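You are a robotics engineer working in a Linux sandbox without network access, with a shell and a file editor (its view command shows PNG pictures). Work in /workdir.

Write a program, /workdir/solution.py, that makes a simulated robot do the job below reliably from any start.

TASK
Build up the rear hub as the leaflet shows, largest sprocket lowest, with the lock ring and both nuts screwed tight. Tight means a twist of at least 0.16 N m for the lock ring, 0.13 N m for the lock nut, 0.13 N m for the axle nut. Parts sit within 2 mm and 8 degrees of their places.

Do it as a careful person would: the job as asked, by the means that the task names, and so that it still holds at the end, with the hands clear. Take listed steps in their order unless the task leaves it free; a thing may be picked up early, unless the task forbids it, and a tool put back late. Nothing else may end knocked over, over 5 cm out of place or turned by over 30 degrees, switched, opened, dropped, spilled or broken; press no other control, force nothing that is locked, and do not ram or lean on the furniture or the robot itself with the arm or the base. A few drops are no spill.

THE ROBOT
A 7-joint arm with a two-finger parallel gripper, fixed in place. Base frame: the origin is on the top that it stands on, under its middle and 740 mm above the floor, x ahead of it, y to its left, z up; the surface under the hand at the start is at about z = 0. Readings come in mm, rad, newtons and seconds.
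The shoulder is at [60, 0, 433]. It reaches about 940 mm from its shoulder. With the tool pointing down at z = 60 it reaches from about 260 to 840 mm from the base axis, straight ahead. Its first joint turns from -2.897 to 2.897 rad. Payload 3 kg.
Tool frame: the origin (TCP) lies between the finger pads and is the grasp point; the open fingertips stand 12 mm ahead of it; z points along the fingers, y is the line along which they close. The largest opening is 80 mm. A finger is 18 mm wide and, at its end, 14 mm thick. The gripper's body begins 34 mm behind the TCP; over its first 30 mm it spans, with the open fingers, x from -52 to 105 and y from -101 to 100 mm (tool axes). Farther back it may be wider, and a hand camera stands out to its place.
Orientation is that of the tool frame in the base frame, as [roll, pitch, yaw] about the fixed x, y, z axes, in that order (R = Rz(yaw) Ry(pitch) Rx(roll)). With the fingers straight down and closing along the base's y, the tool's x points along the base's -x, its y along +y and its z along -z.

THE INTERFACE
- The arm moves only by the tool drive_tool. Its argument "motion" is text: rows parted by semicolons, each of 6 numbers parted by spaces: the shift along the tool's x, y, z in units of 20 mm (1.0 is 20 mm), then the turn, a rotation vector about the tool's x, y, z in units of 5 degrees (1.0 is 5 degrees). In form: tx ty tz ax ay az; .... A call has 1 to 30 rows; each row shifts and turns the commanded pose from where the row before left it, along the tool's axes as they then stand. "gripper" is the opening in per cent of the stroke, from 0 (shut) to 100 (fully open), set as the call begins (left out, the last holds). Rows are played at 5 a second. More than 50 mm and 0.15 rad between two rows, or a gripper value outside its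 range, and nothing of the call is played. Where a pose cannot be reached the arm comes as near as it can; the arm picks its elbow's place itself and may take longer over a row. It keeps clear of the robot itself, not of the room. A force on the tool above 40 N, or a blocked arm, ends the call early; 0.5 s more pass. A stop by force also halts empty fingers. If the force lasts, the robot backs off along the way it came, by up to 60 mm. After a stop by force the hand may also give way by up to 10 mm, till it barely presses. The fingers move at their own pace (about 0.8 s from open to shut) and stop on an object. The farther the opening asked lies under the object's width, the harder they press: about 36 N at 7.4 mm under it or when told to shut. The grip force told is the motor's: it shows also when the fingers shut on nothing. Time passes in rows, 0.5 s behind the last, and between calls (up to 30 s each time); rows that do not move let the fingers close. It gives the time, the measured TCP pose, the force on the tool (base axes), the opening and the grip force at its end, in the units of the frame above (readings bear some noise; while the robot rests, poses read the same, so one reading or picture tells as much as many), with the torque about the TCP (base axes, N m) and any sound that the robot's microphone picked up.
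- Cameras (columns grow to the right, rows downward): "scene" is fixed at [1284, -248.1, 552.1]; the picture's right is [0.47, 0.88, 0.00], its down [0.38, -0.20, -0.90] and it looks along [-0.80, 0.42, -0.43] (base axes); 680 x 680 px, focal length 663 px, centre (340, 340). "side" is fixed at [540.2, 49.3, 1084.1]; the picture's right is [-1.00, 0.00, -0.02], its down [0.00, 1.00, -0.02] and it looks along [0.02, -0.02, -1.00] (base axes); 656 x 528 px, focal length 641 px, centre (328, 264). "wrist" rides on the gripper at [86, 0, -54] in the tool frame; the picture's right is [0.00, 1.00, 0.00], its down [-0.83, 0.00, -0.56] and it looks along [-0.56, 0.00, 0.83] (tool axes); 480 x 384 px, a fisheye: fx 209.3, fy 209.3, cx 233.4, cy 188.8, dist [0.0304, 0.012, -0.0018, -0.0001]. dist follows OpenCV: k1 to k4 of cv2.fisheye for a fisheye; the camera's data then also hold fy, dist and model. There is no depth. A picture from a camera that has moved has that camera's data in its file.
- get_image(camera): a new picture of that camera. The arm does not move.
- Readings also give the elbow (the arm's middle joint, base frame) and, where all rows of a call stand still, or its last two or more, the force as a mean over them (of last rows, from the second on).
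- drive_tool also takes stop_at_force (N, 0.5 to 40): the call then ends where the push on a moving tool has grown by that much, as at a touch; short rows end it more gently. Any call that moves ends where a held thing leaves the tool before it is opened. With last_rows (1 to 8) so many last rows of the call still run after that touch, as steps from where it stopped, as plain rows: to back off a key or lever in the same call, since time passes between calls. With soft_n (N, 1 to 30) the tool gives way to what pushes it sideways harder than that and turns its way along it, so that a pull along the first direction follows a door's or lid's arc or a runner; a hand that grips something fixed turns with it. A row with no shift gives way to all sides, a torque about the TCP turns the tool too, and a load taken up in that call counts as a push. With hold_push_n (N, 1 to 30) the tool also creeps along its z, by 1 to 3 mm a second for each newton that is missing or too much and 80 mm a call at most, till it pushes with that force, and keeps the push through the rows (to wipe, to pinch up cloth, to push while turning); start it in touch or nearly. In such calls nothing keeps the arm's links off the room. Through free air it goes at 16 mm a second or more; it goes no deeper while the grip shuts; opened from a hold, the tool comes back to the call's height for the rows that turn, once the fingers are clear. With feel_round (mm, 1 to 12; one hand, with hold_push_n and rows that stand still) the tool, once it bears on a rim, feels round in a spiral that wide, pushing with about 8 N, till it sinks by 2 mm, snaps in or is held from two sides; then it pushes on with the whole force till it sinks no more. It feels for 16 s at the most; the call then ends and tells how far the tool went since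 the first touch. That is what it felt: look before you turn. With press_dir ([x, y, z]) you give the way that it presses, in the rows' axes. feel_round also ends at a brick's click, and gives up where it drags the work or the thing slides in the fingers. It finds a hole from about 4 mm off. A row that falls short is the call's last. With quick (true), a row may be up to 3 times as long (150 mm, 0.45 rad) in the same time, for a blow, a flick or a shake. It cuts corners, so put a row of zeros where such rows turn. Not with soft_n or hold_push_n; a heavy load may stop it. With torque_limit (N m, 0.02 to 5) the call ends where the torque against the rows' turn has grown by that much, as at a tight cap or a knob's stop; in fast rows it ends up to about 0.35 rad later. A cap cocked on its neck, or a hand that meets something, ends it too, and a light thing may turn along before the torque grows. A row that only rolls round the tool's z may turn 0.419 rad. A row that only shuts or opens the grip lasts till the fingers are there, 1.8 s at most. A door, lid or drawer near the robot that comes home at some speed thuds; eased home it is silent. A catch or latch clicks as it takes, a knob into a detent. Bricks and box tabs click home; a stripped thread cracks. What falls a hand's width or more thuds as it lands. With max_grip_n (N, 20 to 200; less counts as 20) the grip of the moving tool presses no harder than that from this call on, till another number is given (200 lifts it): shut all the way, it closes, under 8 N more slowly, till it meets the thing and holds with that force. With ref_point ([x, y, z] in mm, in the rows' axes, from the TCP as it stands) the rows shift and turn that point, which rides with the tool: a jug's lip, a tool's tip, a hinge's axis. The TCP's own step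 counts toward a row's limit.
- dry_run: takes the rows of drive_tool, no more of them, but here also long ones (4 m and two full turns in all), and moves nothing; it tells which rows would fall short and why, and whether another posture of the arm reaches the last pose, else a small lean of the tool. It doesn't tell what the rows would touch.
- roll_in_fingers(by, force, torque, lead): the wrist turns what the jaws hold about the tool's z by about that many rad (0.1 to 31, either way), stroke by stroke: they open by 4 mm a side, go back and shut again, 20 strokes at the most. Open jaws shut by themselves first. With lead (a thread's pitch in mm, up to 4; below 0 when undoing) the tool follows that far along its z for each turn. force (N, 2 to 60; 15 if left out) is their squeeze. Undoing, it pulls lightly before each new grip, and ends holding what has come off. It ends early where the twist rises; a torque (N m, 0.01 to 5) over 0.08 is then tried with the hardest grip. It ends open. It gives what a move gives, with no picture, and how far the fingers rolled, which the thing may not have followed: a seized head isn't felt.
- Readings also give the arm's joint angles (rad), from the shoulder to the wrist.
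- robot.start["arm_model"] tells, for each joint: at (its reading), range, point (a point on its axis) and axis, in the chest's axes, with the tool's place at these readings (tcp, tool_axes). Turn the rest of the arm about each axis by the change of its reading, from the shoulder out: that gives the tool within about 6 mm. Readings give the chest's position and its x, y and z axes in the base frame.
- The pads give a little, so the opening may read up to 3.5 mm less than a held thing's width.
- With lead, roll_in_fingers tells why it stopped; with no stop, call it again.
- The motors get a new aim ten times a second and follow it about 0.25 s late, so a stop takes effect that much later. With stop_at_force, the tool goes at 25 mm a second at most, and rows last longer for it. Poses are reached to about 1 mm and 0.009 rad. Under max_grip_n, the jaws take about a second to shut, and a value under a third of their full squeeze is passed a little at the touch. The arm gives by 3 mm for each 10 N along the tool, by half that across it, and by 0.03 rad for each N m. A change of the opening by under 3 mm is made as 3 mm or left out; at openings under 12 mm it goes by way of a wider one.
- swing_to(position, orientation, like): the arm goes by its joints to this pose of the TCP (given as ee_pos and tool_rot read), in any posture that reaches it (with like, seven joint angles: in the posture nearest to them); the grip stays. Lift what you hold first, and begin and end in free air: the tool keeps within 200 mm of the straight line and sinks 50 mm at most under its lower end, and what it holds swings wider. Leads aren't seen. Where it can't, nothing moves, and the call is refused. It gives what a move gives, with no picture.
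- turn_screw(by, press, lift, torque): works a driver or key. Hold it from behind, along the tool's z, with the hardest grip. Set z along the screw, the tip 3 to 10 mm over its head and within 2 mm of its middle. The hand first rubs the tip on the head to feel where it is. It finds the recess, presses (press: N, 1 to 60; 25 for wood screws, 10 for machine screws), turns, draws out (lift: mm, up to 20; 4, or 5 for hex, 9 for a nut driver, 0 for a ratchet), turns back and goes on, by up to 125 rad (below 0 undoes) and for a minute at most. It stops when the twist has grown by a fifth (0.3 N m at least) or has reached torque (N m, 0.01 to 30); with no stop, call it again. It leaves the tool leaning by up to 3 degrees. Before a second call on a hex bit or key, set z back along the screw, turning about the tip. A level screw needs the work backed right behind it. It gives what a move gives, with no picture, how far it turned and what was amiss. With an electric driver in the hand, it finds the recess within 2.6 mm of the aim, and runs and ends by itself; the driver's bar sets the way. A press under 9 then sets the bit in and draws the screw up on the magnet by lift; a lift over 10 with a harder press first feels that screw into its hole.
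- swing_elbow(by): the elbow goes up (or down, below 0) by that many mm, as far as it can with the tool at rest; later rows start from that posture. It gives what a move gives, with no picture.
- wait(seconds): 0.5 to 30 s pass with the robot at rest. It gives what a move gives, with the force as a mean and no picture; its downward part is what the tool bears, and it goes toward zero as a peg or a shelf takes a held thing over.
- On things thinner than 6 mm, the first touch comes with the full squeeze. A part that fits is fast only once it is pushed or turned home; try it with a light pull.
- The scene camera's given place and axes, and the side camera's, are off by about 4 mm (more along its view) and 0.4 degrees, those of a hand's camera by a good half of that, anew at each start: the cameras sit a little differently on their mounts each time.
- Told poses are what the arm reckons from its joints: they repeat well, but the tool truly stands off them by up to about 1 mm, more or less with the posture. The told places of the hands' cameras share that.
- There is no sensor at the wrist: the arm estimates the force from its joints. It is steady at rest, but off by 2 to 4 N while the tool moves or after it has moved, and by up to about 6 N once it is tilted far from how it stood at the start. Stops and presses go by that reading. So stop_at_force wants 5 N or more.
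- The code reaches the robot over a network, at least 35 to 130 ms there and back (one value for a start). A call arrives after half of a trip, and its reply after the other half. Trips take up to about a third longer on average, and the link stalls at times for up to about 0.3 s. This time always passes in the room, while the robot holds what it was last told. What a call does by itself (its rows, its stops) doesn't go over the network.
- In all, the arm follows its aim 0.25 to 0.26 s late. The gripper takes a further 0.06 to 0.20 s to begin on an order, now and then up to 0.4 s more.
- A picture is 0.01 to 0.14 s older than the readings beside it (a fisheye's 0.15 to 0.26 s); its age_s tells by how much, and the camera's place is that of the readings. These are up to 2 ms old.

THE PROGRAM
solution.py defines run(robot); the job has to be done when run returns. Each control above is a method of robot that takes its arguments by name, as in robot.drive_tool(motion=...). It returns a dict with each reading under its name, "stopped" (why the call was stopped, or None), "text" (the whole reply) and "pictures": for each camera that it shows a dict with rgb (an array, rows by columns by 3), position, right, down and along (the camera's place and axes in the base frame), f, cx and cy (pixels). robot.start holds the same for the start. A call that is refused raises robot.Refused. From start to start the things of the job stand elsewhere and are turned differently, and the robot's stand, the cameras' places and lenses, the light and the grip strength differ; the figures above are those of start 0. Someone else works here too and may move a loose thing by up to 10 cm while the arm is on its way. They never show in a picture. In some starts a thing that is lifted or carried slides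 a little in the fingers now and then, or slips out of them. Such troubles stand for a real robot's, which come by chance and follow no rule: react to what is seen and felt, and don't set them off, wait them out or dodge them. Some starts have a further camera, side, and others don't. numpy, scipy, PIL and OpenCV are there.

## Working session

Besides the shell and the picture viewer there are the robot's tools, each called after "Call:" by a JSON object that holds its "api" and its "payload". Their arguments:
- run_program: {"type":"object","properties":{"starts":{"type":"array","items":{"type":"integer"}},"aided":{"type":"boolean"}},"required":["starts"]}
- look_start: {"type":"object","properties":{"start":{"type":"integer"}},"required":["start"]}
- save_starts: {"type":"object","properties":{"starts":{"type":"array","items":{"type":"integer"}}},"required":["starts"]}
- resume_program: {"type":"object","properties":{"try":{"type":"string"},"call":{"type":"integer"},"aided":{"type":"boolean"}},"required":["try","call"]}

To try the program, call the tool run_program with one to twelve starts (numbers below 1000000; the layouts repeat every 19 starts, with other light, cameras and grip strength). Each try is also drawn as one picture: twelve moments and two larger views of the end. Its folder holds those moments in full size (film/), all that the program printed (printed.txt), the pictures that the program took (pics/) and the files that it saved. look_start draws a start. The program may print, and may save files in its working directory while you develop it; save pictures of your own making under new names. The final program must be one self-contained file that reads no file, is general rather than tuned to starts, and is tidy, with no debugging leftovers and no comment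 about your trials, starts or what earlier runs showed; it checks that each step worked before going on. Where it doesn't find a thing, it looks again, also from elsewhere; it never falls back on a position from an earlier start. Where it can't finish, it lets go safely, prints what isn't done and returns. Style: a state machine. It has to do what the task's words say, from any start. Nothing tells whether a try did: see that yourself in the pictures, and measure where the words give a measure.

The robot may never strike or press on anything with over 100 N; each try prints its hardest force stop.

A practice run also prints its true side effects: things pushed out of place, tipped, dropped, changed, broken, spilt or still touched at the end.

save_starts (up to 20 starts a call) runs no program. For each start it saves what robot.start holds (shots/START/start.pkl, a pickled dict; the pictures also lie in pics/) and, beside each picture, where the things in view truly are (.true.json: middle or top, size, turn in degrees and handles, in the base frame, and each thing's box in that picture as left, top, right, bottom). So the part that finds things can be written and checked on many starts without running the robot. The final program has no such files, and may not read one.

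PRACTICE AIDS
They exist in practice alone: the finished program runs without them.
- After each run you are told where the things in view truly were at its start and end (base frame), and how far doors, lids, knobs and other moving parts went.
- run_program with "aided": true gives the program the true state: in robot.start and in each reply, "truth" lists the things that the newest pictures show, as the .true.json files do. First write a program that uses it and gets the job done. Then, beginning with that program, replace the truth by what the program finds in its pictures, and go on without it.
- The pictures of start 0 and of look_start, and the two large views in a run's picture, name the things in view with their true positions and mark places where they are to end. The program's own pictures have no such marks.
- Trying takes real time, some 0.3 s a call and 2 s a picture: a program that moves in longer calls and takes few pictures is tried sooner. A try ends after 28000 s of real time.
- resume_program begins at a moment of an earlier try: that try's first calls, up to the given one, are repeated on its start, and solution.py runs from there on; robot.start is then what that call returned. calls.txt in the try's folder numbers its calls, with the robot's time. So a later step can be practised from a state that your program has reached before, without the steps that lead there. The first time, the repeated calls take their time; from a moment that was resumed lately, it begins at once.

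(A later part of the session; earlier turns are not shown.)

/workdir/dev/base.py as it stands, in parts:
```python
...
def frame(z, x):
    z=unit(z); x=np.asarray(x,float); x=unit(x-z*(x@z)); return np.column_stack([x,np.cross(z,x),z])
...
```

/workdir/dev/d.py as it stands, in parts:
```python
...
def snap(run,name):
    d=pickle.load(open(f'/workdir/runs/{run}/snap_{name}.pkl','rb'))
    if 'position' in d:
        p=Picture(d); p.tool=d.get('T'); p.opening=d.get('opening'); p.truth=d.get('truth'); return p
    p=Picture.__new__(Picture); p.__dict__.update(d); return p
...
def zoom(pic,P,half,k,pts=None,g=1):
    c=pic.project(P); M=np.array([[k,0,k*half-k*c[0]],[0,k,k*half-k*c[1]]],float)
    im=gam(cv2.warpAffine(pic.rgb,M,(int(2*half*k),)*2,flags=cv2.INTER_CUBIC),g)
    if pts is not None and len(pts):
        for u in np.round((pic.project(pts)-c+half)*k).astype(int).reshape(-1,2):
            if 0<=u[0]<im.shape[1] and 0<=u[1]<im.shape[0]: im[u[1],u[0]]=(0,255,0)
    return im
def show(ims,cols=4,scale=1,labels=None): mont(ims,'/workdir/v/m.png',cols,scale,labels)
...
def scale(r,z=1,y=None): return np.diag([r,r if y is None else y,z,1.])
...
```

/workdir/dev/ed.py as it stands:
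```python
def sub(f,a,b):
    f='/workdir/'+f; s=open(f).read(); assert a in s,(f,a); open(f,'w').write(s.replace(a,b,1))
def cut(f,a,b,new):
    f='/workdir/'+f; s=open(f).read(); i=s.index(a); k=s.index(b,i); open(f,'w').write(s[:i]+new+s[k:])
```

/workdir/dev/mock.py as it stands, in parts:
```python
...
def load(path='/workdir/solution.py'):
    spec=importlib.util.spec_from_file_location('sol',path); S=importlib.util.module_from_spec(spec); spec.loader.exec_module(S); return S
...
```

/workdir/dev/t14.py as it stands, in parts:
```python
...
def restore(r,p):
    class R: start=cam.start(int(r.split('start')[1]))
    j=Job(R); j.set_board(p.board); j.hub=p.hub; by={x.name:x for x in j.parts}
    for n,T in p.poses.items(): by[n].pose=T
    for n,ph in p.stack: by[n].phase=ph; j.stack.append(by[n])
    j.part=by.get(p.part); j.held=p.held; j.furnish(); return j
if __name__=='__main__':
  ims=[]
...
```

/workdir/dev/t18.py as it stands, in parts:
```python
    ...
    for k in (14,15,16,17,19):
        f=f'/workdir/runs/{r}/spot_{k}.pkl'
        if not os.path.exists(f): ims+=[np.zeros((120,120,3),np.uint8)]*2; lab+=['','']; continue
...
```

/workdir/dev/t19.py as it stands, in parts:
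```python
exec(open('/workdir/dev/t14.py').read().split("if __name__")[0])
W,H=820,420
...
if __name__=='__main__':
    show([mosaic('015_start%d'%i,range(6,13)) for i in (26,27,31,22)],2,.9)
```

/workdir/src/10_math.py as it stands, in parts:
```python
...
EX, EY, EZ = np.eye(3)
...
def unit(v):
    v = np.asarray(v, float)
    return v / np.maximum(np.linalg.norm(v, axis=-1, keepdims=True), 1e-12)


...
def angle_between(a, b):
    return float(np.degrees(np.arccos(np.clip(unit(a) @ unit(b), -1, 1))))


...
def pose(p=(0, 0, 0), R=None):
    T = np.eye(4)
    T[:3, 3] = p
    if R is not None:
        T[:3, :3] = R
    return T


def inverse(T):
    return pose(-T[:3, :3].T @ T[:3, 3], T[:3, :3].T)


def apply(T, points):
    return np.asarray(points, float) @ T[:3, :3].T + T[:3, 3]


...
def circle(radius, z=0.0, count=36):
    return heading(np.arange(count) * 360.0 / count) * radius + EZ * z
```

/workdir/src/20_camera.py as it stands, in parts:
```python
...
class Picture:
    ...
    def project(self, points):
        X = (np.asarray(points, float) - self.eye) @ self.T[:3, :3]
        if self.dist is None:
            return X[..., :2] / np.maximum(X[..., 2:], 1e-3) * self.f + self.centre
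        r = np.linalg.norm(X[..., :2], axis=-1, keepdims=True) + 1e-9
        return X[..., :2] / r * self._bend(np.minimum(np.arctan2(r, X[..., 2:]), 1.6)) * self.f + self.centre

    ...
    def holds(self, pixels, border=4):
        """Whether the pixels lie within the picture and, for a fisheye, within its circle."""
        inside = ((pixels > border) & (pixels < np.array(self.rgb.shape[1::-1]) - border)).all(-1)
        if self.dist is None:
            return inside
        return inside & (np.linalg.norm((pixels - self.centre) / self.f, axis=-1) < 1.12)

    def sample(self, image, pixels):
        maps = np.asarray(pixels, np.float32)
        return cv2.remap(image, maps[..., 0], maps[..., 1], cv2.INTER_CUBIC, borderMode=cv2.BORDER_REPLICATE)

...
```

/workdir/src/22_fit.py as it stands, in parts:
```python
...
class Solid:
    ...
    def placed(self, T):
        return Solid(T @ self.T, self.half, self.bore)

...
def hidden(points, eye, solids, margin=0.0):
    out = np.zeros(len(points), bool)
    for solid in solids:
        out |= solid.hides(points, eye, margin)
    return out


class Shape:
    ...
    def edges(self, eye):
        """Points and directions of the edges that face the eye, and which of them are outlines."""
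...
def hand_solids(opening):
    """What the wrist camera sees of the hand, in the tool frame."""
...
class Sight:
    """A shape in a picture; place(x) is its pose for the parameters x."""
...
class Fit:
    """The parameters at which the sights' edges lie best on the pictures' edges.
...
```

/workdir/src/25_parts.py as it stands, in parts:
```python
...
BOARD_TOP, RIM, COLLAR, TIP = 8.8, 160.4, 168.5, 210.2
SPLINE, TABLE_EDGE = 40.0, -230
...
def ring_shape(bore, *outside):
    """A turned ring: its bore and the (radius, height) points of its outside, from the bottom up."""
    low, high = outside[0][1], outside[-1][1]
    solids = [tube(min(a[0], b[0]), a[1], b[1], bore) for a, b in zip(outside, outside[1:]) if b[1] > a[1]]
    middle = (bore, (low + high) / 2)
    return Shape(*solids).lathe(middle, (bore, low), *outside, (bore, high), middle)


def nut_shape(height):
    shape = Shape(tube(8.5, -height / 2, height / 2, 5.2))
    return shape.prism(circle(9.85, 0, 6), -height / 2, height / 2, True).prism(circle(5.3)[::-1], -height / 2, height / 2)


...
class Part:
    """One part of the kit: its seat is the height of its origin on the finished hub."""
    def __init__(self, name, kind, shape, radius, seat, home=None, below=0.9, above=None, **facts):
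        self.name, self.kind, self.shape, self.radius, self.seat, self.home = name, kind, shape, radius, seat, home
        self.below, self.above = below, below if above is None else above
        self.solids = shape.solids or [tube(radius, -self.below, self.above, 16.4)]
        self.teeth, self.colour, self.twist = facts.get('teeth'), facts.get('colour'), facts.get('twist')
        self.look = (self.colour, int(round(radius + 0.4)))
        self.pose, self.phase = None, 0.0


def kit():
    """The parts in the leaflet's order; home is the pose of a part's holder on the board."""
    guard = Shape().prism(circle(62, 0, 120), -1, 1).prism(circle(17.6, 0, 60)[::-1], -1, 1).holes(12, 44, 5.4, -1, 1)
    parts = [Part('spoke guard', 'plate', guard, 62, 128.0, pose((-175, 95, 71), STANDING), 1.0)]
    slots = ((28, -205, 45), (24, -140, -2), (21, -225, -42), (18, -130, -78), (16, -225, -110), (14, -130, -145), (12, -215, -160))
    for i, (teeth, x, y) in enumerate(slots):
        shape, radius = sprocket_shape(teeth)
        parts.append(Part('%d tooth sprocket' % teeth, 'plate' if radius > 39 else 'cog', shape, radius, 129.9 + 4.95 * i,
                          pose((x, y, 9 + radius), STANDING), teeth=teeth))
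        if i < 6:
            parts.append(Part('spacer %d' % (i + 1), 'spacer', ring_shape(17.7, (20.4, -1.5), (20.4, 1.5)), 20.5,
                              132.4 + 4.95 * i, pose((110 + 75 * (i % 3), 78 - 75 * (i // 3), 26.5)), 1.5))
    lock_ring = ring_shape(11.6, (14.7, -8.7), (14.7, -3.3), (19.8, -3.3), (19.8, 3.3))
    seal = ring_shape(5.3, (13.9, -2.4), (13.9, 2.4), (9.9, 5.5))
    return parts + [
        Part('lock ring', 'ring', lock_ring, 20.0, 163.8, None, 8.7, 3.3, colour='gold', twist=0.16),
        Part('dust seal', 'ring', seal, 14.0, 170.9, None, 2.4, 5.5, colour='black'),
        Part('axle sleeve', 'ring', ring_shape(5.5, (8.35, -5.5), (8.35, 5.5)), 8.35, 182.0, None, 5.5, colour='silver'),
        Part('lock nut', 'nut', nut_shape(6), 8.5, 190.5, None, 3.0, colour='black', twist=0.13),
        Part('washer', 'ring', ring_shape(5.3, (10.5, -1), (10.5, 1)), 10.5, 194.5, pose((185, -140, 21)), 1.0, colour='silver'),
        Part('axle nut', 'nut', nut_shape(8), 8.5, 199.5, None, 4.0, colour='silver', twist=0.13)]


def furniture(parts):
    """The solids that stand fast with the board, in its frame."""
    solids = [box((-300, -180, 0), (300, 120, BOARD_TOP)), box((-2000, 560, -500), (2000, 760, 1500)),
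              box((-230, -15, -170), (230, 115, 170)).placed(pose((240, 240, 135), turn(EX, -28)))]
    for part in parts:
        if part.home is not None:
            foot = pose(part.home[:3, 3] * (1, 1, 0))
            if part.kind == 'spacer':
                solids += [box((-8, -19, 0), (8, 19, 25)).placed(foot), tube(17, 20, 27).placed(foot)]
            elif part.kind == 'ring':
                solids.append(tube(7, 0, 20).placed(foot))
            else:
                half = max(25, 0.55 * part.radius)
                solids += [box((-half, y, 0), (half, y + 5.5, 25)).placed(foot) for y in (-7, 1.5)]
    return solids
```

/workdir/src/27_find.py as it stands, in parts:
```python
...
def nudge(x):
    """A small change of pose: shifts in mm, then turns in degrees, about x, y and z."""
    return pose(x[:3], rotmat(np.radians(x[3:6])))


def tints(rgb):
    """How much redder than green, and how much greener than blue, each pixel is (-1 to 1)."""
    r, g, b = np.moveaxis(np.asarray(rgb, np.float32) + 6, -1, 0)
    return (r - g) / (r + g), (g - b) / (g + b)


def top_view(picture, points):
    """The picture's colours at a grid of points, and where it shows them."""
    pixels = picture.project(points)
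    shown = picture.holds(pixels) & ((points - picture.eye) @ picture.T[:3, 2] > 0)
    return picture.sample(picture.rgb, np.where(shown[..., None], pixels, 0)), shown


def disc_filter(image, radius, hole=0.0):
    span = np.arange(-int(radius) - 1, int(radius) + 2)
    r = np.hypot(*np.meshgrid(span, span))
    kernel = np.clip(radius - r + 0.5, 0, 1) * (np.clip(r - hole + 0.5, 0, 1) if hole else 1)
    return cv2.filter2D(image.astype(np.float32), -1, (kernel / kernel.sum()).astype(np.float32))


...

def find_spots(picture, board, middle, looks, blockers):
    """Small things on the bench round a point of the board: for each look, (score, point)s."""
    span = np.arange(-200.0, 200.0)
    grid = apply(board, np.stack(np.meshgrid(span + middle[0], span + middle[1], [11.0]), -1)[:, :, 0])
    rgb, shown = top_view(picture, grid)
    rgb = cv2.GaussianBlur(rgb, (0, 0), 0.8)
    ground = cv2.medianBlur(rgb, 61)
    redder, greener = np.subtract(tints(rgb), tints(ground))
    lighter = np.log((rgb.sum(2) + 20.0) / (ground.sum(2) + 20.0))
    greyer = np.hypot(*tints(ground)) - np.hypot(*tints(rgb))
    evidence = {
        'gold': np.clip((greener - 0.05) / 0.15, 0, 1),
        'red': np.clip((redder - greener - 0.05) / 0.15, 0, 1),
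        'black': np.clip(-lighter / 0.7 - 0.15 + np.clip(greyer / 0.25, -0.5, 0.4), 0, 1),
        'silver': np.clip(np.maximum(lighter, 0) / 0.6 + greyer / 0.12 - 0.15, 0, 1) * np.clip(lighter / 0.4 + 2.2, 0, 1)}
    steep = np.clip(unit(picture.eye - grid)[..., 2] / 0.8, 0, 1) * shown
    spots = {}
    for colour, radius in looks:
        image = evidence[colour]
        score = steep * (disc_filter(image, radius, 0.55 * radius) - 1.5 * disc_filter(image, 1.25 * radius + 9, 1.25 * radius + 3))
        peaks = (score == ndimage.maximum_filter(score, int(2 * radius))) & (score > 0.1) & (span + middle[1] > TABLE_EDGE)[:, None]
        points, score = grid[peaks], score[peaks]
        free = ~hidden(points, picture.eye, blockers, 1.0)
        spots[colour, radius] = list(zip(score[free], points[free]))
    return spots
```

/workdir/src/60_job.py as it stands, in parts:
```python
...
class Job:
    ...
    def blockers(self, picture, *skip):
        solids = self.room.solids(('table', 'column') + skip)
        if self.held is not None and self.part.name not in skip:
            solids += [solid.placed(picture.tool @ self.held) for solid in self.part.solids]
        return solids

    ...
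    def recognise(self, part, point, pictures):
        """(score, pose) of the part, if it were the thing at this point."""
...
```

View /workdir/v/m.png

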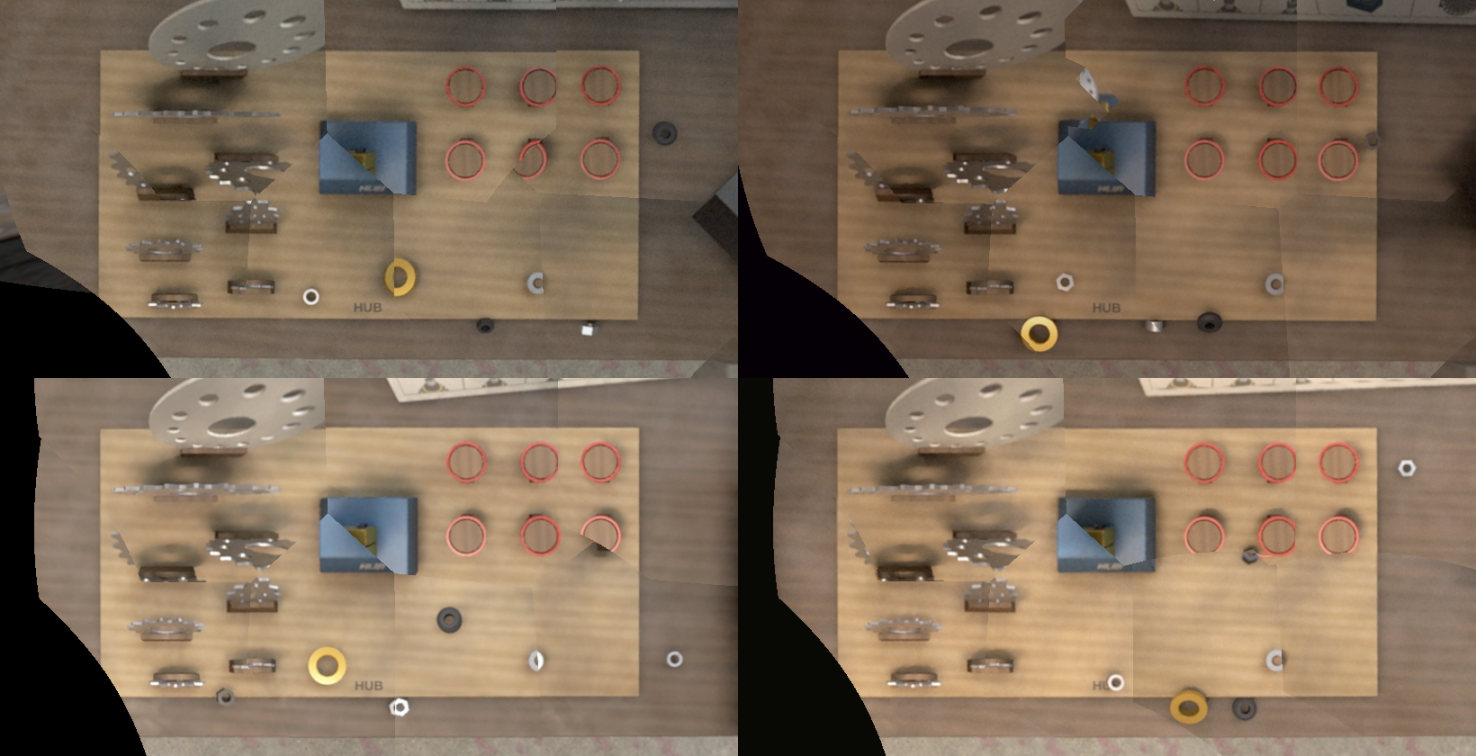

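```bash
cd /workdir && cat > dev/t20.py <<'E'
exec(open('/workdir/dev/t14.py').read().split("if __name__")[0])
import time
LAB={20:'RSVLA',21:'RSALV',22:'RS-LV',24:'RSALV',26:'-SVL-',27:'RSA-V',28:'RSALV',31:'RSA-V',32:'RSALV',34:'R-VLA',35:'RSVLA',37:'RSALV'}
IDX=dict(R=14,S=15,V=16,L=17,A=19)
def cases():
    for i,l in LAB.items():
        r='015_start%d'%i
        for k,c in zip((14,15,16,17,19),l):
            f=f'/workdir/runs/{r}/spot_{k}.pkl'
            if os.path.exists(f):
                _,p,ns=pickle.load(open(f,'rb')); pics=[snap(r,n) for n in ns]; yield i,c,p,pics,restore(r,pics[0])
def truth(i,c,pics):
    n={'S':'dust seal','V':'axle sleeve'}.get(c)
    for p in pics:
        for t in p.truth or ():
            if t['name']==n: return t
if __name__=='__main__':
  ims=[];lab=[]
  for i,c,p,pics,j in cases():
    if c=='-' or i not in (21,24,26,27,32,35): continue
    part=j.parts[IDX[c]]; t=time.time(); s,T=j.recognise(part,p,pics); tr=truth(i,c,pics)
    print(i,c,'%.2f'%s,'tilt %.0f'%angle_between(T[:3,2],EZ),T[:3,3]-p,'' if tr is None else (np.array(tr['centre'])-T[:3,3],tr['tilt']),'%.1fs'%(time.time()-t))
    for q in pics:
        pts=apply(T,part.shape.edges(apply(inverse(T),q.eye))[0]); h=40 if c=='R' else 28
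        ims.append(zoom(q,p,h,70/h,pts,.7)); lab.append('%d%s'%(i,c))
  show(ims,10,1,lab)
E
python dev/t20.py
```

```text
21 R 0.67 tilt 0 [-2.15 -0.28  6.11]  3.8s
21 S 0.63 tilt 24 [-1.2  -1.02 -3.87] (array([-0.64, -2.23,  1.8 ]), 23) 3.2s
21 A 0.69 tilt 0 [2.08 3.51 1.86]  4.4s
21 L 0.55 tilt 0 [-1.19  0.01  2.12]  5.5s
21 V 0.71 tilt 0 [2.06 2.45 3.15] (array([-0.53, -0.71,  0.79]), 0) 3.4s
24 R 0.64 tilt 25 [1.03 0.26 1.76]  3.4s
24 S 0.53 tilt 0 [-0.5  -0.69 -0.01] (array([0.08, 1.39, 1.96]), 0) 2.7s
24 A 0.72 tilt 0 [1.04 1.54 1.72]  4.2s
24 L 0.50 tilt 0 [-4.73  5.18 -6.41]  4.1s
24 V 0.59 tilt 0 [ 0.32  0.43 -6.39] (array([0.3 , 0.76, 1.34]), 0) 3.0s
26 S 0.57 tilt 0 [ 0.12  1.58 -8.72] (array([0.74, 0.93, 1.68]), 0) 4.0s
26 V 0.75 tilt 0 [-0.57  0.3   2.81] (array([0.45, 0.32, 1.16]), 0) 3.3s
26 L 0.41 tilt 39 [-0.07  1.51 -2.44]  6.1s
27 R 0.66 tilt 8 [-1.39  2.11 -2.21]  4.0s
27 S 0.56 tilt 35 [ 0.29  0.77 -1.24] (array([ 0.92, -0.31,  1.26]), 36) 3.2s
27 A 0.70 tilt 0 [ 0.51 -0.16  1.36]  4.0s
27 V 0.55 tilt 90 [ 1.18 -1.22 -3.06] (array([-0.39, -0.91,  1.08]), 90) 2.0sTraceback (most recent call last):
  File "/workdir/dev/t20.py", line 19, in <module>
    for i,c,p,pics,j in cases():
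                        ~~~~~^^
  File "/workdir/dev/t20.py", line 11, in cases
    _,p,ns=pickle.load(open(f,'rb')); pics=[snap(r,n) for n in ns]; yield i,c,p,pics,restore(r,pics[0])
                                                                                     ~~~~~~~^^^^^^^^^^^
  File "<string>", line 5, in restore
  File "<string>", line 5, in R
  File "/workdir/dev/cam.py", line 35, in start
    def start(i): return pickle.load(open(f'/workdir/shots/{i}/start.pkl','rb'))
                                     ~~~~^^^^^^^^^^^^^^^^^^^^^^^^^^^^^^^^^^^^^^
FileNotFoundError: [Errno 2] No such file or directory: '/workdir/shots/31/start.pkl'
```

View /workdir/v/m.png

```text
The path /workdir/v/m.png does not exist. Please provide a valid path.
```

```bash
cd /workdir && sed -i "s/class R: start=cam.start(int(r.split('start')\[1\]))/class R: start=cam.start(int(r.split('start')[1])%19)/" dev/t14.py && python dev/t20.py | tail -10
```

```text
32 R 0.80 tilt 0 [-1.13 -2.58  5.89]  4.1s
32 S 0.57 tilt 0 [-0.25 -1.04 -0.04] (array([-0.97, -0.55,  1.97]), 0) 2.8s
32 A 0.79 tilt 0 [ 0.63 -0.06  1.66]  4.9s
32 L 0.54 tilt 0 [-6.94  3.74 -6.93]  4.0s
32 V 0.62 tilt 91 [ 1.02  0.47 -3.19] (array([-0.62, -0.55,  0.11]), 90) 2.1s
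35 R 0.76 tilt 0 [-1.86 -1.77  5.87]  3.3s
35 S 0.58 tilt 30 [ 0.3   1.29 -2.22] (array([0.81, 1.26, 1.22]), 30) 2.5s
35 V 0.69 tilt 0 [ 0.15  0.44 -6.35] (array([-0.73,  1.1 ,  1.35]), 0) 2.0s
35 L 0.47 tilt 0 [-0.75  0.21  2.45]  4.1s
35 A 0.69 tilt 0 [-1.02 -1.47  1.54]  3.9s
```

View /workdir/v/m.png

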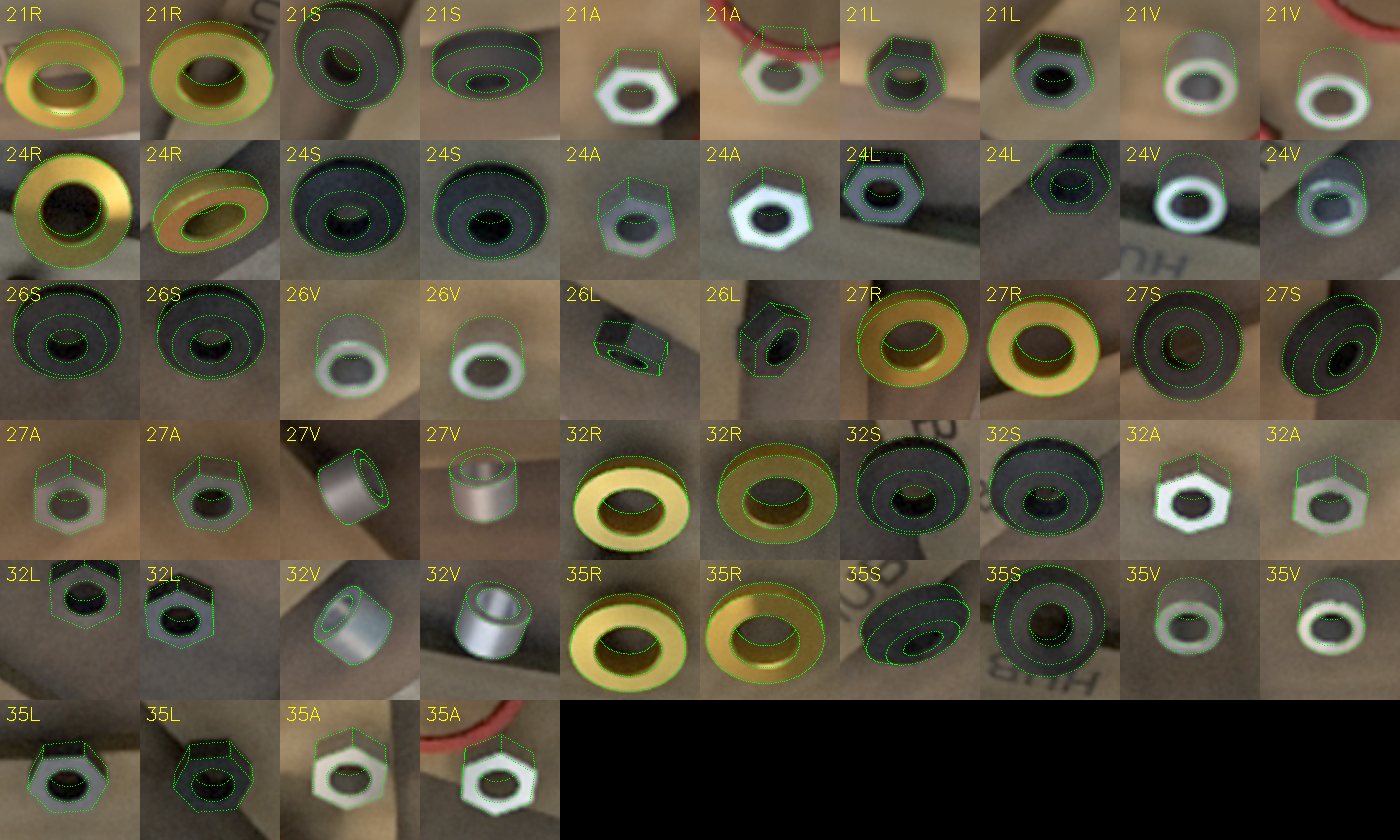

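```bash
cd /workdir && cat > dev/t21.py <<'E'
exec(open('/workdir/dev/t20.py').read().split("if __name__")[0] if False else open('/workdir/dev/t20.py').read().rsplit("if __name__",1)[0])
for i,c,p,pics,j in cases():
    if c in 'RS' and i not in (20,21): continue
    out=[];res={}
    for m in ('VLA' if c in 'VLA' else 'SVLA' if c in 'RS' else 'RSVLA'):
        s,T=j.recognise(j.parts[IDX[m]],p,pics); out.append('%s %.2f'%(m,s)); res[m]=T
    msg=''
    if c in 'LA':
        T=res[c]; h=3 if c=='L' else 4
        for q in pics:
            top=q.sample(q.rgb,q.project(apply(T,circle(7,h*np.sign(T[2,2]),24)))[None])[0].mean(1)
            ring=circle(8.4,0,48); w=apply(T,ring); face=((w-T[:3,3])*unit(q.eye-w)).sum(1)>2
            side=q.sample(q.rgb,q.project(w[face])[None])[0].mean(1) if face.any() else [0]
            g=np.median(q.sample(q.rgb,q.project(T[:3,3]-3*EZ+circle(22,0,48))[None])[0].mean(1))
            msg+=' top %.2f side %.2f |'%(np.median(top)/g,np.median(side)/g)
    print(i,c,' '.join(out),msg,flush=True)
E
timeout 570 python dev/t21.py | sort -k2,2
```

```text
26 - R 0.11 S 0.08 V 0.08 L 0.12 A 0.09 
26 - R 0.12 S 0.07 V 0.07 L 0.08 A 0.08 
27 - R 0.23 S 0.22 V 0.28 L 0.28 A 0.30 
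31 - R 0.31 S 0.29 V 0.29 L 0.23 A 0.34 
20 A V 0.41 L 0.59 A 0.79  top 3.00 side 0.97 | top 2.26 side 0.95 |
21 A V 0.40 L 0.53 A 0.69  top 2.31 side 0.75 | top 1.60 side 0.54 |
24 A V 0.47 L 0.52 A 0.72  top 1.44 side 0.77 | top 3.30 side 0.59 |
27 A V 0.36 L 0.51 A 0.70  top 1.38 side 0.69 | top 1.18 side 0.59 |
28 A V 0.35 L 0.45 A 0.59  top 1.43 side 0.71 | top 1.23 side 0.66 |
31 A V 0.30 L 0.55 A 0.62  top 1.91 side 0.58 | top 1.95 side 0.67 |
32 A V 0.53 L 0.58 A 0.79  top 2.74 side 0.67 | top 1.54 side 0.67 |
34 A V 0.37 L 0.50 A 0.68  top 1.36 side 0.61 | top 1.78 side 0.82 |
35 A V 0.47 L 0.54 A 0.69  top 2.88 side 1.02 | top 3.91 side 0.68 |
37 A V 0.35 L 0.52 A 0.71  top 2.87 side 0.66 | top 1.90 side 0.74 |
20 L V 0.45 L 0.49 A 0.64  top 0.84 side 0.16 | top 0.37 side 0.19 |
21 L V 0.34 L 0.55 A 0.63  top 0.56 side 0.29 | top 0.78 side 0.23 |
22 L V 0.42 L 0.56 A 0.66  top 0.50 side 0.15 | top 0.63 side 0.24 |
24 L V 0.28 L 0.50 A 0.59  top 1.43 side 0.26 | top 0.50 side 0.26 |
26 L V 0.42 L 0.41 A 0.52  top 0.49 side 0.54 | top 0.52 side 0.32 |
28 L V 0.39 L 0.65 A 0.63  top 0.44 side 0.23 | top 0.62 side 0.32 |
32 L V 0.22 L 0.54 A 0.68  top 1.08 side 0.20 | top 1.22 side 0.15 |
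34 L V 0.51 L 0.60 A 0.61  top 0.51 side 0.26 | top 0.97 side 0.46 |
35 L V 0.37 L 0.47 A 0.56  top 1.23 side 0.17 | top 0.42 side 0.18 |
37 L V 0.35 L 0.51 A 0.59  top 0.63 side 0.24 | top 1.07 side 0.23 |
20 R S 0.27 V 0.34 L 0.26 A 0.28 
21 R S 0.25 V 0.33 L 0.21 A 0.29 
20 S S 0.62 V 0.31 L 0.28 A 0.30 
21 S S 0.63 V 0.29 L 0.30 A 0.26 
20 V V 0.59 L 0.36 A 0.42 
21 V V 0.71 L 0.34 A 0.39 
22 V V 0.74 L 0.34 A 0.45 
24 V V 0.59 L 0.36 A 0.45 
26 V V 0.75 L 0.32 A 0.40 
27 V V 0.55 L 0.33 A 0.34 
28 V V 0.65 L 0.33 A 0.40 
31 V V 0.66 L 0.51 A 0.47 
32 V V 0.61 L 0.32 A 0.37 
34 V V 0.68 L 0.31 A 0.35 
35 V V 0.69 L 0.35 A 0.46 
```

```bash
cd /workdir && cat > dev/t22.py <<'E'
exec(open('/workdir/dev/t20.py').read().rsplit("if __name__",1)[0])
res={}
for i,c,p,pics,j in cases():
    if c=='-' or i in (26,27,34,22,24): continue
    part=j.parts[IDX['A' if c=='L' else c]]; s,T=j.recognise(part,p,pics)
    if T[2,2]<.999: continue
    f=Fit([Sight(q,part.shape,lambda x:T@nudge(np.r_[x[:3],0,0,x[3]])@scale(1+x[4],1+x[5]),j.blockers(q)) for q in pics],(.5,.5,1,3,.03,.1),search=800)
    z=T[2,3]+f.x[2]; on=z>11
    res.setdefault(c,[]).append((1+f.x[4],(1+f.x[5])*(part.below+part.above),z-(1+f.x[5])*part.below-9*on,f.score))
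for c,v in res.items(): print(c,len(v),np.round(np.mean(v,0),3).tolist(),np.std(v,0))
E
timeout 570 python dev/t22.py
```

```text
R 7 [1.002, 11.286, -0.126, 0.724] [0.01 0.43 0.53 0.07]
S 4 [1.004, 7.632, 4.271, 0.628] [0.   0.19 4.15 0.04]
V 5 [0.993, 10.942, -0.471, 0.689] [0.   0.21 0.23 0.07]
L 6 [0.992, 8.002, -0.657, 0.634] [0.01 0.1  0.36 0.04]
A 7 [1.002, 7.999, -0.395, 0.7] [0.   0.02 0.33 0.07]
```

```bash
cd /workdir && python - <<'E'
exec(open('dev/ed.py').read())
# ---- parts
cut('src/25_parts.py',"    lock_ring = ring_shape","def furniture",'''    lock_ring = ring_shape(11.6, (14.7, -8.5), (14.7, -3.1), (19.8, -3.1), (19.8, 3.1))
    seal = ring_shape(5.3, (13.9, -2.4), (13.9, 2.4), (9.9, 5.3))
    return parts + [
        Part('lock ring', 'ring', lock_ring, 19.8, 163.8, None, 8.5, 3.1, look='gold', twist=0.16, reach=1.5),
        Part('dust seal', 'ring', seal, 13.9, 170.9, None, 2.4, 5.3, look='black', reach=1.0),
        Part('axle sleeve', 'ring', ring_shape(5.5, (8.35, -5.5), (8.35, 5.5)), 8.35, 182.0, None, 5.5, look='grey', reach=3.0),
        Part('lock nut', 'nut', nut_shape(8), 8.5, 191.5, None, 4.0, look='grey', twist=0.13, reach=2.0),
        Part('washer', 'ring', ring_shape(5.3, (10.5, -1), (10.5, 1)), 10.5, 196.5, pose((185, -140, 21)), 1.0, look='grey', reach=3.0),
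        Part('axle nut', 'nut', nut_shape(8), 8.5, 201.5, None, 4.0, look='grey', twist=0.13, reach=2.0)]


''')
cut('src/25_parts.py',"        self.teeth, self.colour","        self.pose, self.phase","        self.teeth, self.look, self.twist, self.reach = (facts.get(key) for key in ('teeth', 'look', 'twist', 'reach'))\n")
sub('src/25_parts.py',"def furniture(parts):",'''def ground(points):
    """The height of the board or the table under points of the board's frame."""
    return BOARD_TOP * (np.abs(points[..., :2] - (0, -30)) < (300, 150)).all(-1)


def furniture(parts):''')
# ---- spots
s=open('src/27_find.py').read(); s=s[:s.index('def find_spots')]
s+='''def spot_maps(picture, grid, radii):
    """For each look, how much the picture shows such a thing at each point of a millimetre grid."""
    rgb, shown = top_view(picture, grid)
    rgb = cv2.GaussianBlur(rgb, (0, 0), 0.8)
    around = cv2.medianBlur(rgb, 61)
    redder, greener = np.subtract(tints(rgb), tints(around))
    lighter = np.log((rgb.sum(2) + 20.0) / (around.sum(2) + 20.0))
    greyer = np.hypot(*tints(around)) - np.hypot(*tints(rgb))
    evidence = {
        'gold': (greener - 0.04) / 0.12,
        'red': (redder - greener - 0.05) / 0.15,
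        'black': -lighter / 0.7 - 0.15 + np.clip(greyer / 0.25, -0.5, 0.4),
        'grey': np.maximum(lighter / 0.6, -lighter / 1.5) + greyer / 0.12 - 0.15}
    maps = {}
    for look, radius in radii.items():
        image = np.clip(evidence[look], 0, 1)
        maps[look] = disc_filter(image, radius, 0.55 * radius) - 1.5 * disc_filter(image, 1.25 * radius + 9, 1.25 * radius + 3)
    return maps, np.clip(unit(picture.eye - grid)[..., 2] - 0.6, 0, 1) * shown


def find_spots(pictures, blockers, board, radii):
    """(score, look, point) of the small things that the pictures show on the bench, the clearest first."""
    flat = np.stack(np.meshgrid(np.arange(-440.0, 480), np.arange(TABLE_EDGE, 220.0), [0.0]), -1)[:, :, 0]
    grid = apply(board, flat + EZ * (ndimage.uniform_filter(ground(flat), 21) + 7)[..., None])
    views = [spot_maps(picture, grid, radii) for picture in pictures]
    spots = []
    for look, radius in radii.items():
        best = np.max([maps[look] * (weight > 0) for maps, weight in views], 0)
        peaks = (best == ndimage.maximum_filter(best, int(1.5 * radius))) & (best > 0.2)
        points = grid[peaks]
        scores = np.array([ndimage.maximum_filter(maps[look], 7)[peaks] for maps, _ in views])
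        weights = np.array([weight[peaks] * ~hidden(points, picture.eye, solids, 1.0)
                            for (_, weight), picture, solids in zip(views, pictures, blockers)])
        means = (scores * weights).sum(0) / (weights.sum(0) + 0.03)
        spots += [(score, look, point) for score, point in zip(means, points) if score > 0.15]
    return sorted(spots, key=lambda spot: -spot[0])
'''
open('src/27_find.py','w').write(s)
E
cat > dev/t23.py <<'E'
exec(open('/workdir/dev/t14.py').read().split("if __name__")[0])
import time
for r in sorted(glob.glob('/workdir/runs/015_*')):
    r=os.path.basename(r); pics=[snap(r,n) for n in range(6,13)]; j=restore(r,pics[0]); t=time.time()
    bl=[j.room.things['board'][1:]+j.room.solids(('table','board'))+[s.placed(p.tool) for s in hand_solids(p.opening)] for p in pics]
    sp=find_spots(pics,bl,j.board,{'gold':20,'black':14,'grey':9}); out=[]
    for s,l,p in sp:
        q=apply(inverse(j.board),p)[:2]
        if all(np.linalg.norm(q-o[2])>22 for o in out): out.append((s,l,q))
    print(r[9:],'%.0fs'%(time.time()-t),' '.join('%.2f%s(%d,%d)'%(s,l[:2],*q) for s,l,q in out[:8]))
E
python dev/t23.py
```

```text
20 3s 0.93gr(255,-74) 0.88gr(39,-150) 0.85bl(172,-63) 0.78gr(256,111) 0.71go(122,-144) 0.34gr(-258,-8) 0.34bl(-233,65) 0.30gr(-359,116)
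21 3s 0.92gr(186,-32) 0.78gr(231,-190) 0.78gr(228,19) 0.72go(26,-176) 0.65gr(-48,-170) 0.35gr(-199,-105) 0.31gr(-356,124) 0.30gr(91,111)
22 3s 0.94gr(334,75) 0.88gr(8,-163) 0.82go(92,-191) 0.78bl(153,-192) 0.76gr(158,-22) 0.49bl(122,13) 0.46gr(58,-189) 0.40bl(-239,66)
24 3s 0.88gr(-10,-191) 0.84go(177,-191) 0.82gr(90,-121) 0.75bl(188,-70) 0.49gr(40,149) 0.47gr(82,-188) 0.44bl(122,13) 0.42bl(-233,63)
26 3s 0.91go(33,-134) 0.90gr(-64,-154) 0.77bl(328,26) 0.73gr(128,-187) 0.62gr(242,-190) 0.35bl(-157,79) 0.34bl(-233,64) 0.34gr(-232,-229)
27 3s 0.93gr(-47,-139) 0.84gr(115,-183) 0.71go(-76,-195) 0.55gr(48,-189) 0.32bl(-207,-25) 0.31gr(-373,-103) 0.31bl(-168,77) 0.31gr(-373,77)
28 3s 0.90gr(222,-118) 0.81gr(31,-186) 0.76gr(278,-179) 0.76gr(-66,-141) 0.32gr(451,55) 0.32gr(-114,-24) 0.31bl(-220,31) 0.29gr(-271,42)
31 3s 0.92gr(340,-136) 0.88gr(33,-191) 0.86bl(86,-96) 0.67go(-47,-144) 0.53gr(-159,-178) 0.39bl(249,-11) 0.35bl(-144,129) 0.30bl(-171,74)
32 3s 0.93gr(113,-138) 0.88go(186,-46) 0.78bl(23,-177) 0.73gr(69,-195) 0.44gr(331,76) 0.33gr(427,149) 0.31gr(-36,127) 0.31bl(-206,-25)
34 3s 0.83go(-35,-172) 0.83gr(177,-25) 0.77gr(208,32) 0.45gr(-203,-78) 0.35gr(-5,-170) 0.33bl(-162,86) 0.32bl(341,109) 0.30bl(-110,-87)
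35 4s 0.94go(146,-68) 0.92gr(330,8) 0.85gr(288,29) 0.81gr(240,-177) 0.80gr(2,-184) 0.41gr(-35,128) 0.41bl(-235,63) 0.33bl(-207,-26)
37 3s 0.88go(116,-166) 0.85gr(226,-21) 0.73gr(289,41) 0.66bl(0,-164) 0.62gr(246,-189) 0.37gr(146,-168) 0.32bl(-156,79) 0.28gr(91,110)
```

```bash
cd /workdir && cat > dev/t24.py <<'E'
exec(open('/workdir/dev/t14.py').read().split("if __name__")[0])
for r in sorted(glob.glob('/workdir/runs/015_*')):
    r=os.path.basename(r); _,p,ns=pickle.load(open(f'/workdir/runs/{r}/spot_14.pkl','rb')); out=[]
    for n in range(6,13):
        q=snap(r,n)
        if unit(q.eye-p)[2]<.75 or not q.holds(q.project(p)) or hidden(p[None],q.eye,[s.placed(q.tool) for s in hand_solids(80)],15)[0]: continue
        c=np.median(q.sample(q.rgb,q.project(p+3*EZ+circle(15.5))[None])[0],0); g=np.median(q.sample(q.rgb,q.project(p+circle(35))[None])[0],0)
        out.append('%s/%s %s'%(c.astype(int),g.astype(int),np.subtract(tints(c),tints(g))))
    print(r[9:],' | '.join(out[:3]))
E
python dev/t24.py | sed 's/  */ /g'
```

```text
20 [229 165 61]/[170 129 86] [0.03 0.25] | [187 132 47]/[170 131 87] [0.04 0.25]
21 [103 83 30]/[87 69 54] [-0.01 0.32] | [218 179 81]/[110 86 61] [-0.02 0.2 ]
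22 [173 140 54]/[138 113 93] [0.01 0.33] | [168 112 38]/[113 88 68] [0.07 0.34]
24 [108 108 47]/[76 68 60] [-0.05 0.31] | [130 83 34]/[67 58 51] [0.14 0.32]
26 [132 101 38]/[103 84 61] [0.03 0.27] | [166 125 49]/[126 100 71] [0.03 0.25]
27 [105 72 22]/[73 56 42] [0.05 0.35] | [204 151 72]/[74 52 39] [-0.01 0.2 ]
28 [255 254 234]/[207 158 113] [-0.13 -0.12]
31 [247 200 86]/[175 142 101] [0. 0.22] | [183 134 50]/[182 146 100] [0.04 0.25]
32 [171 143 74]/[80 71 58] [0.03 0.21] | [254 216 121]/[108 85 61] [-0.03 0.12] | [156 116 45]/[112 90 67] [0.04 0.27]
34 [166 125 48]/[113 98 78] [0.07 0.31] | [147 111 42]/[113 93 69] [0.04 0.28]
35 [164 137 59]/[112 90 62] [-0.02 0.2 ] | [188 143 51]/[125 100 67] [0.03 0.26]
37 [183 136 52]/[133 110 86] [0.05 0.3 ] | [154 112 41]/[128 104 77] [0.05 0.29]
```

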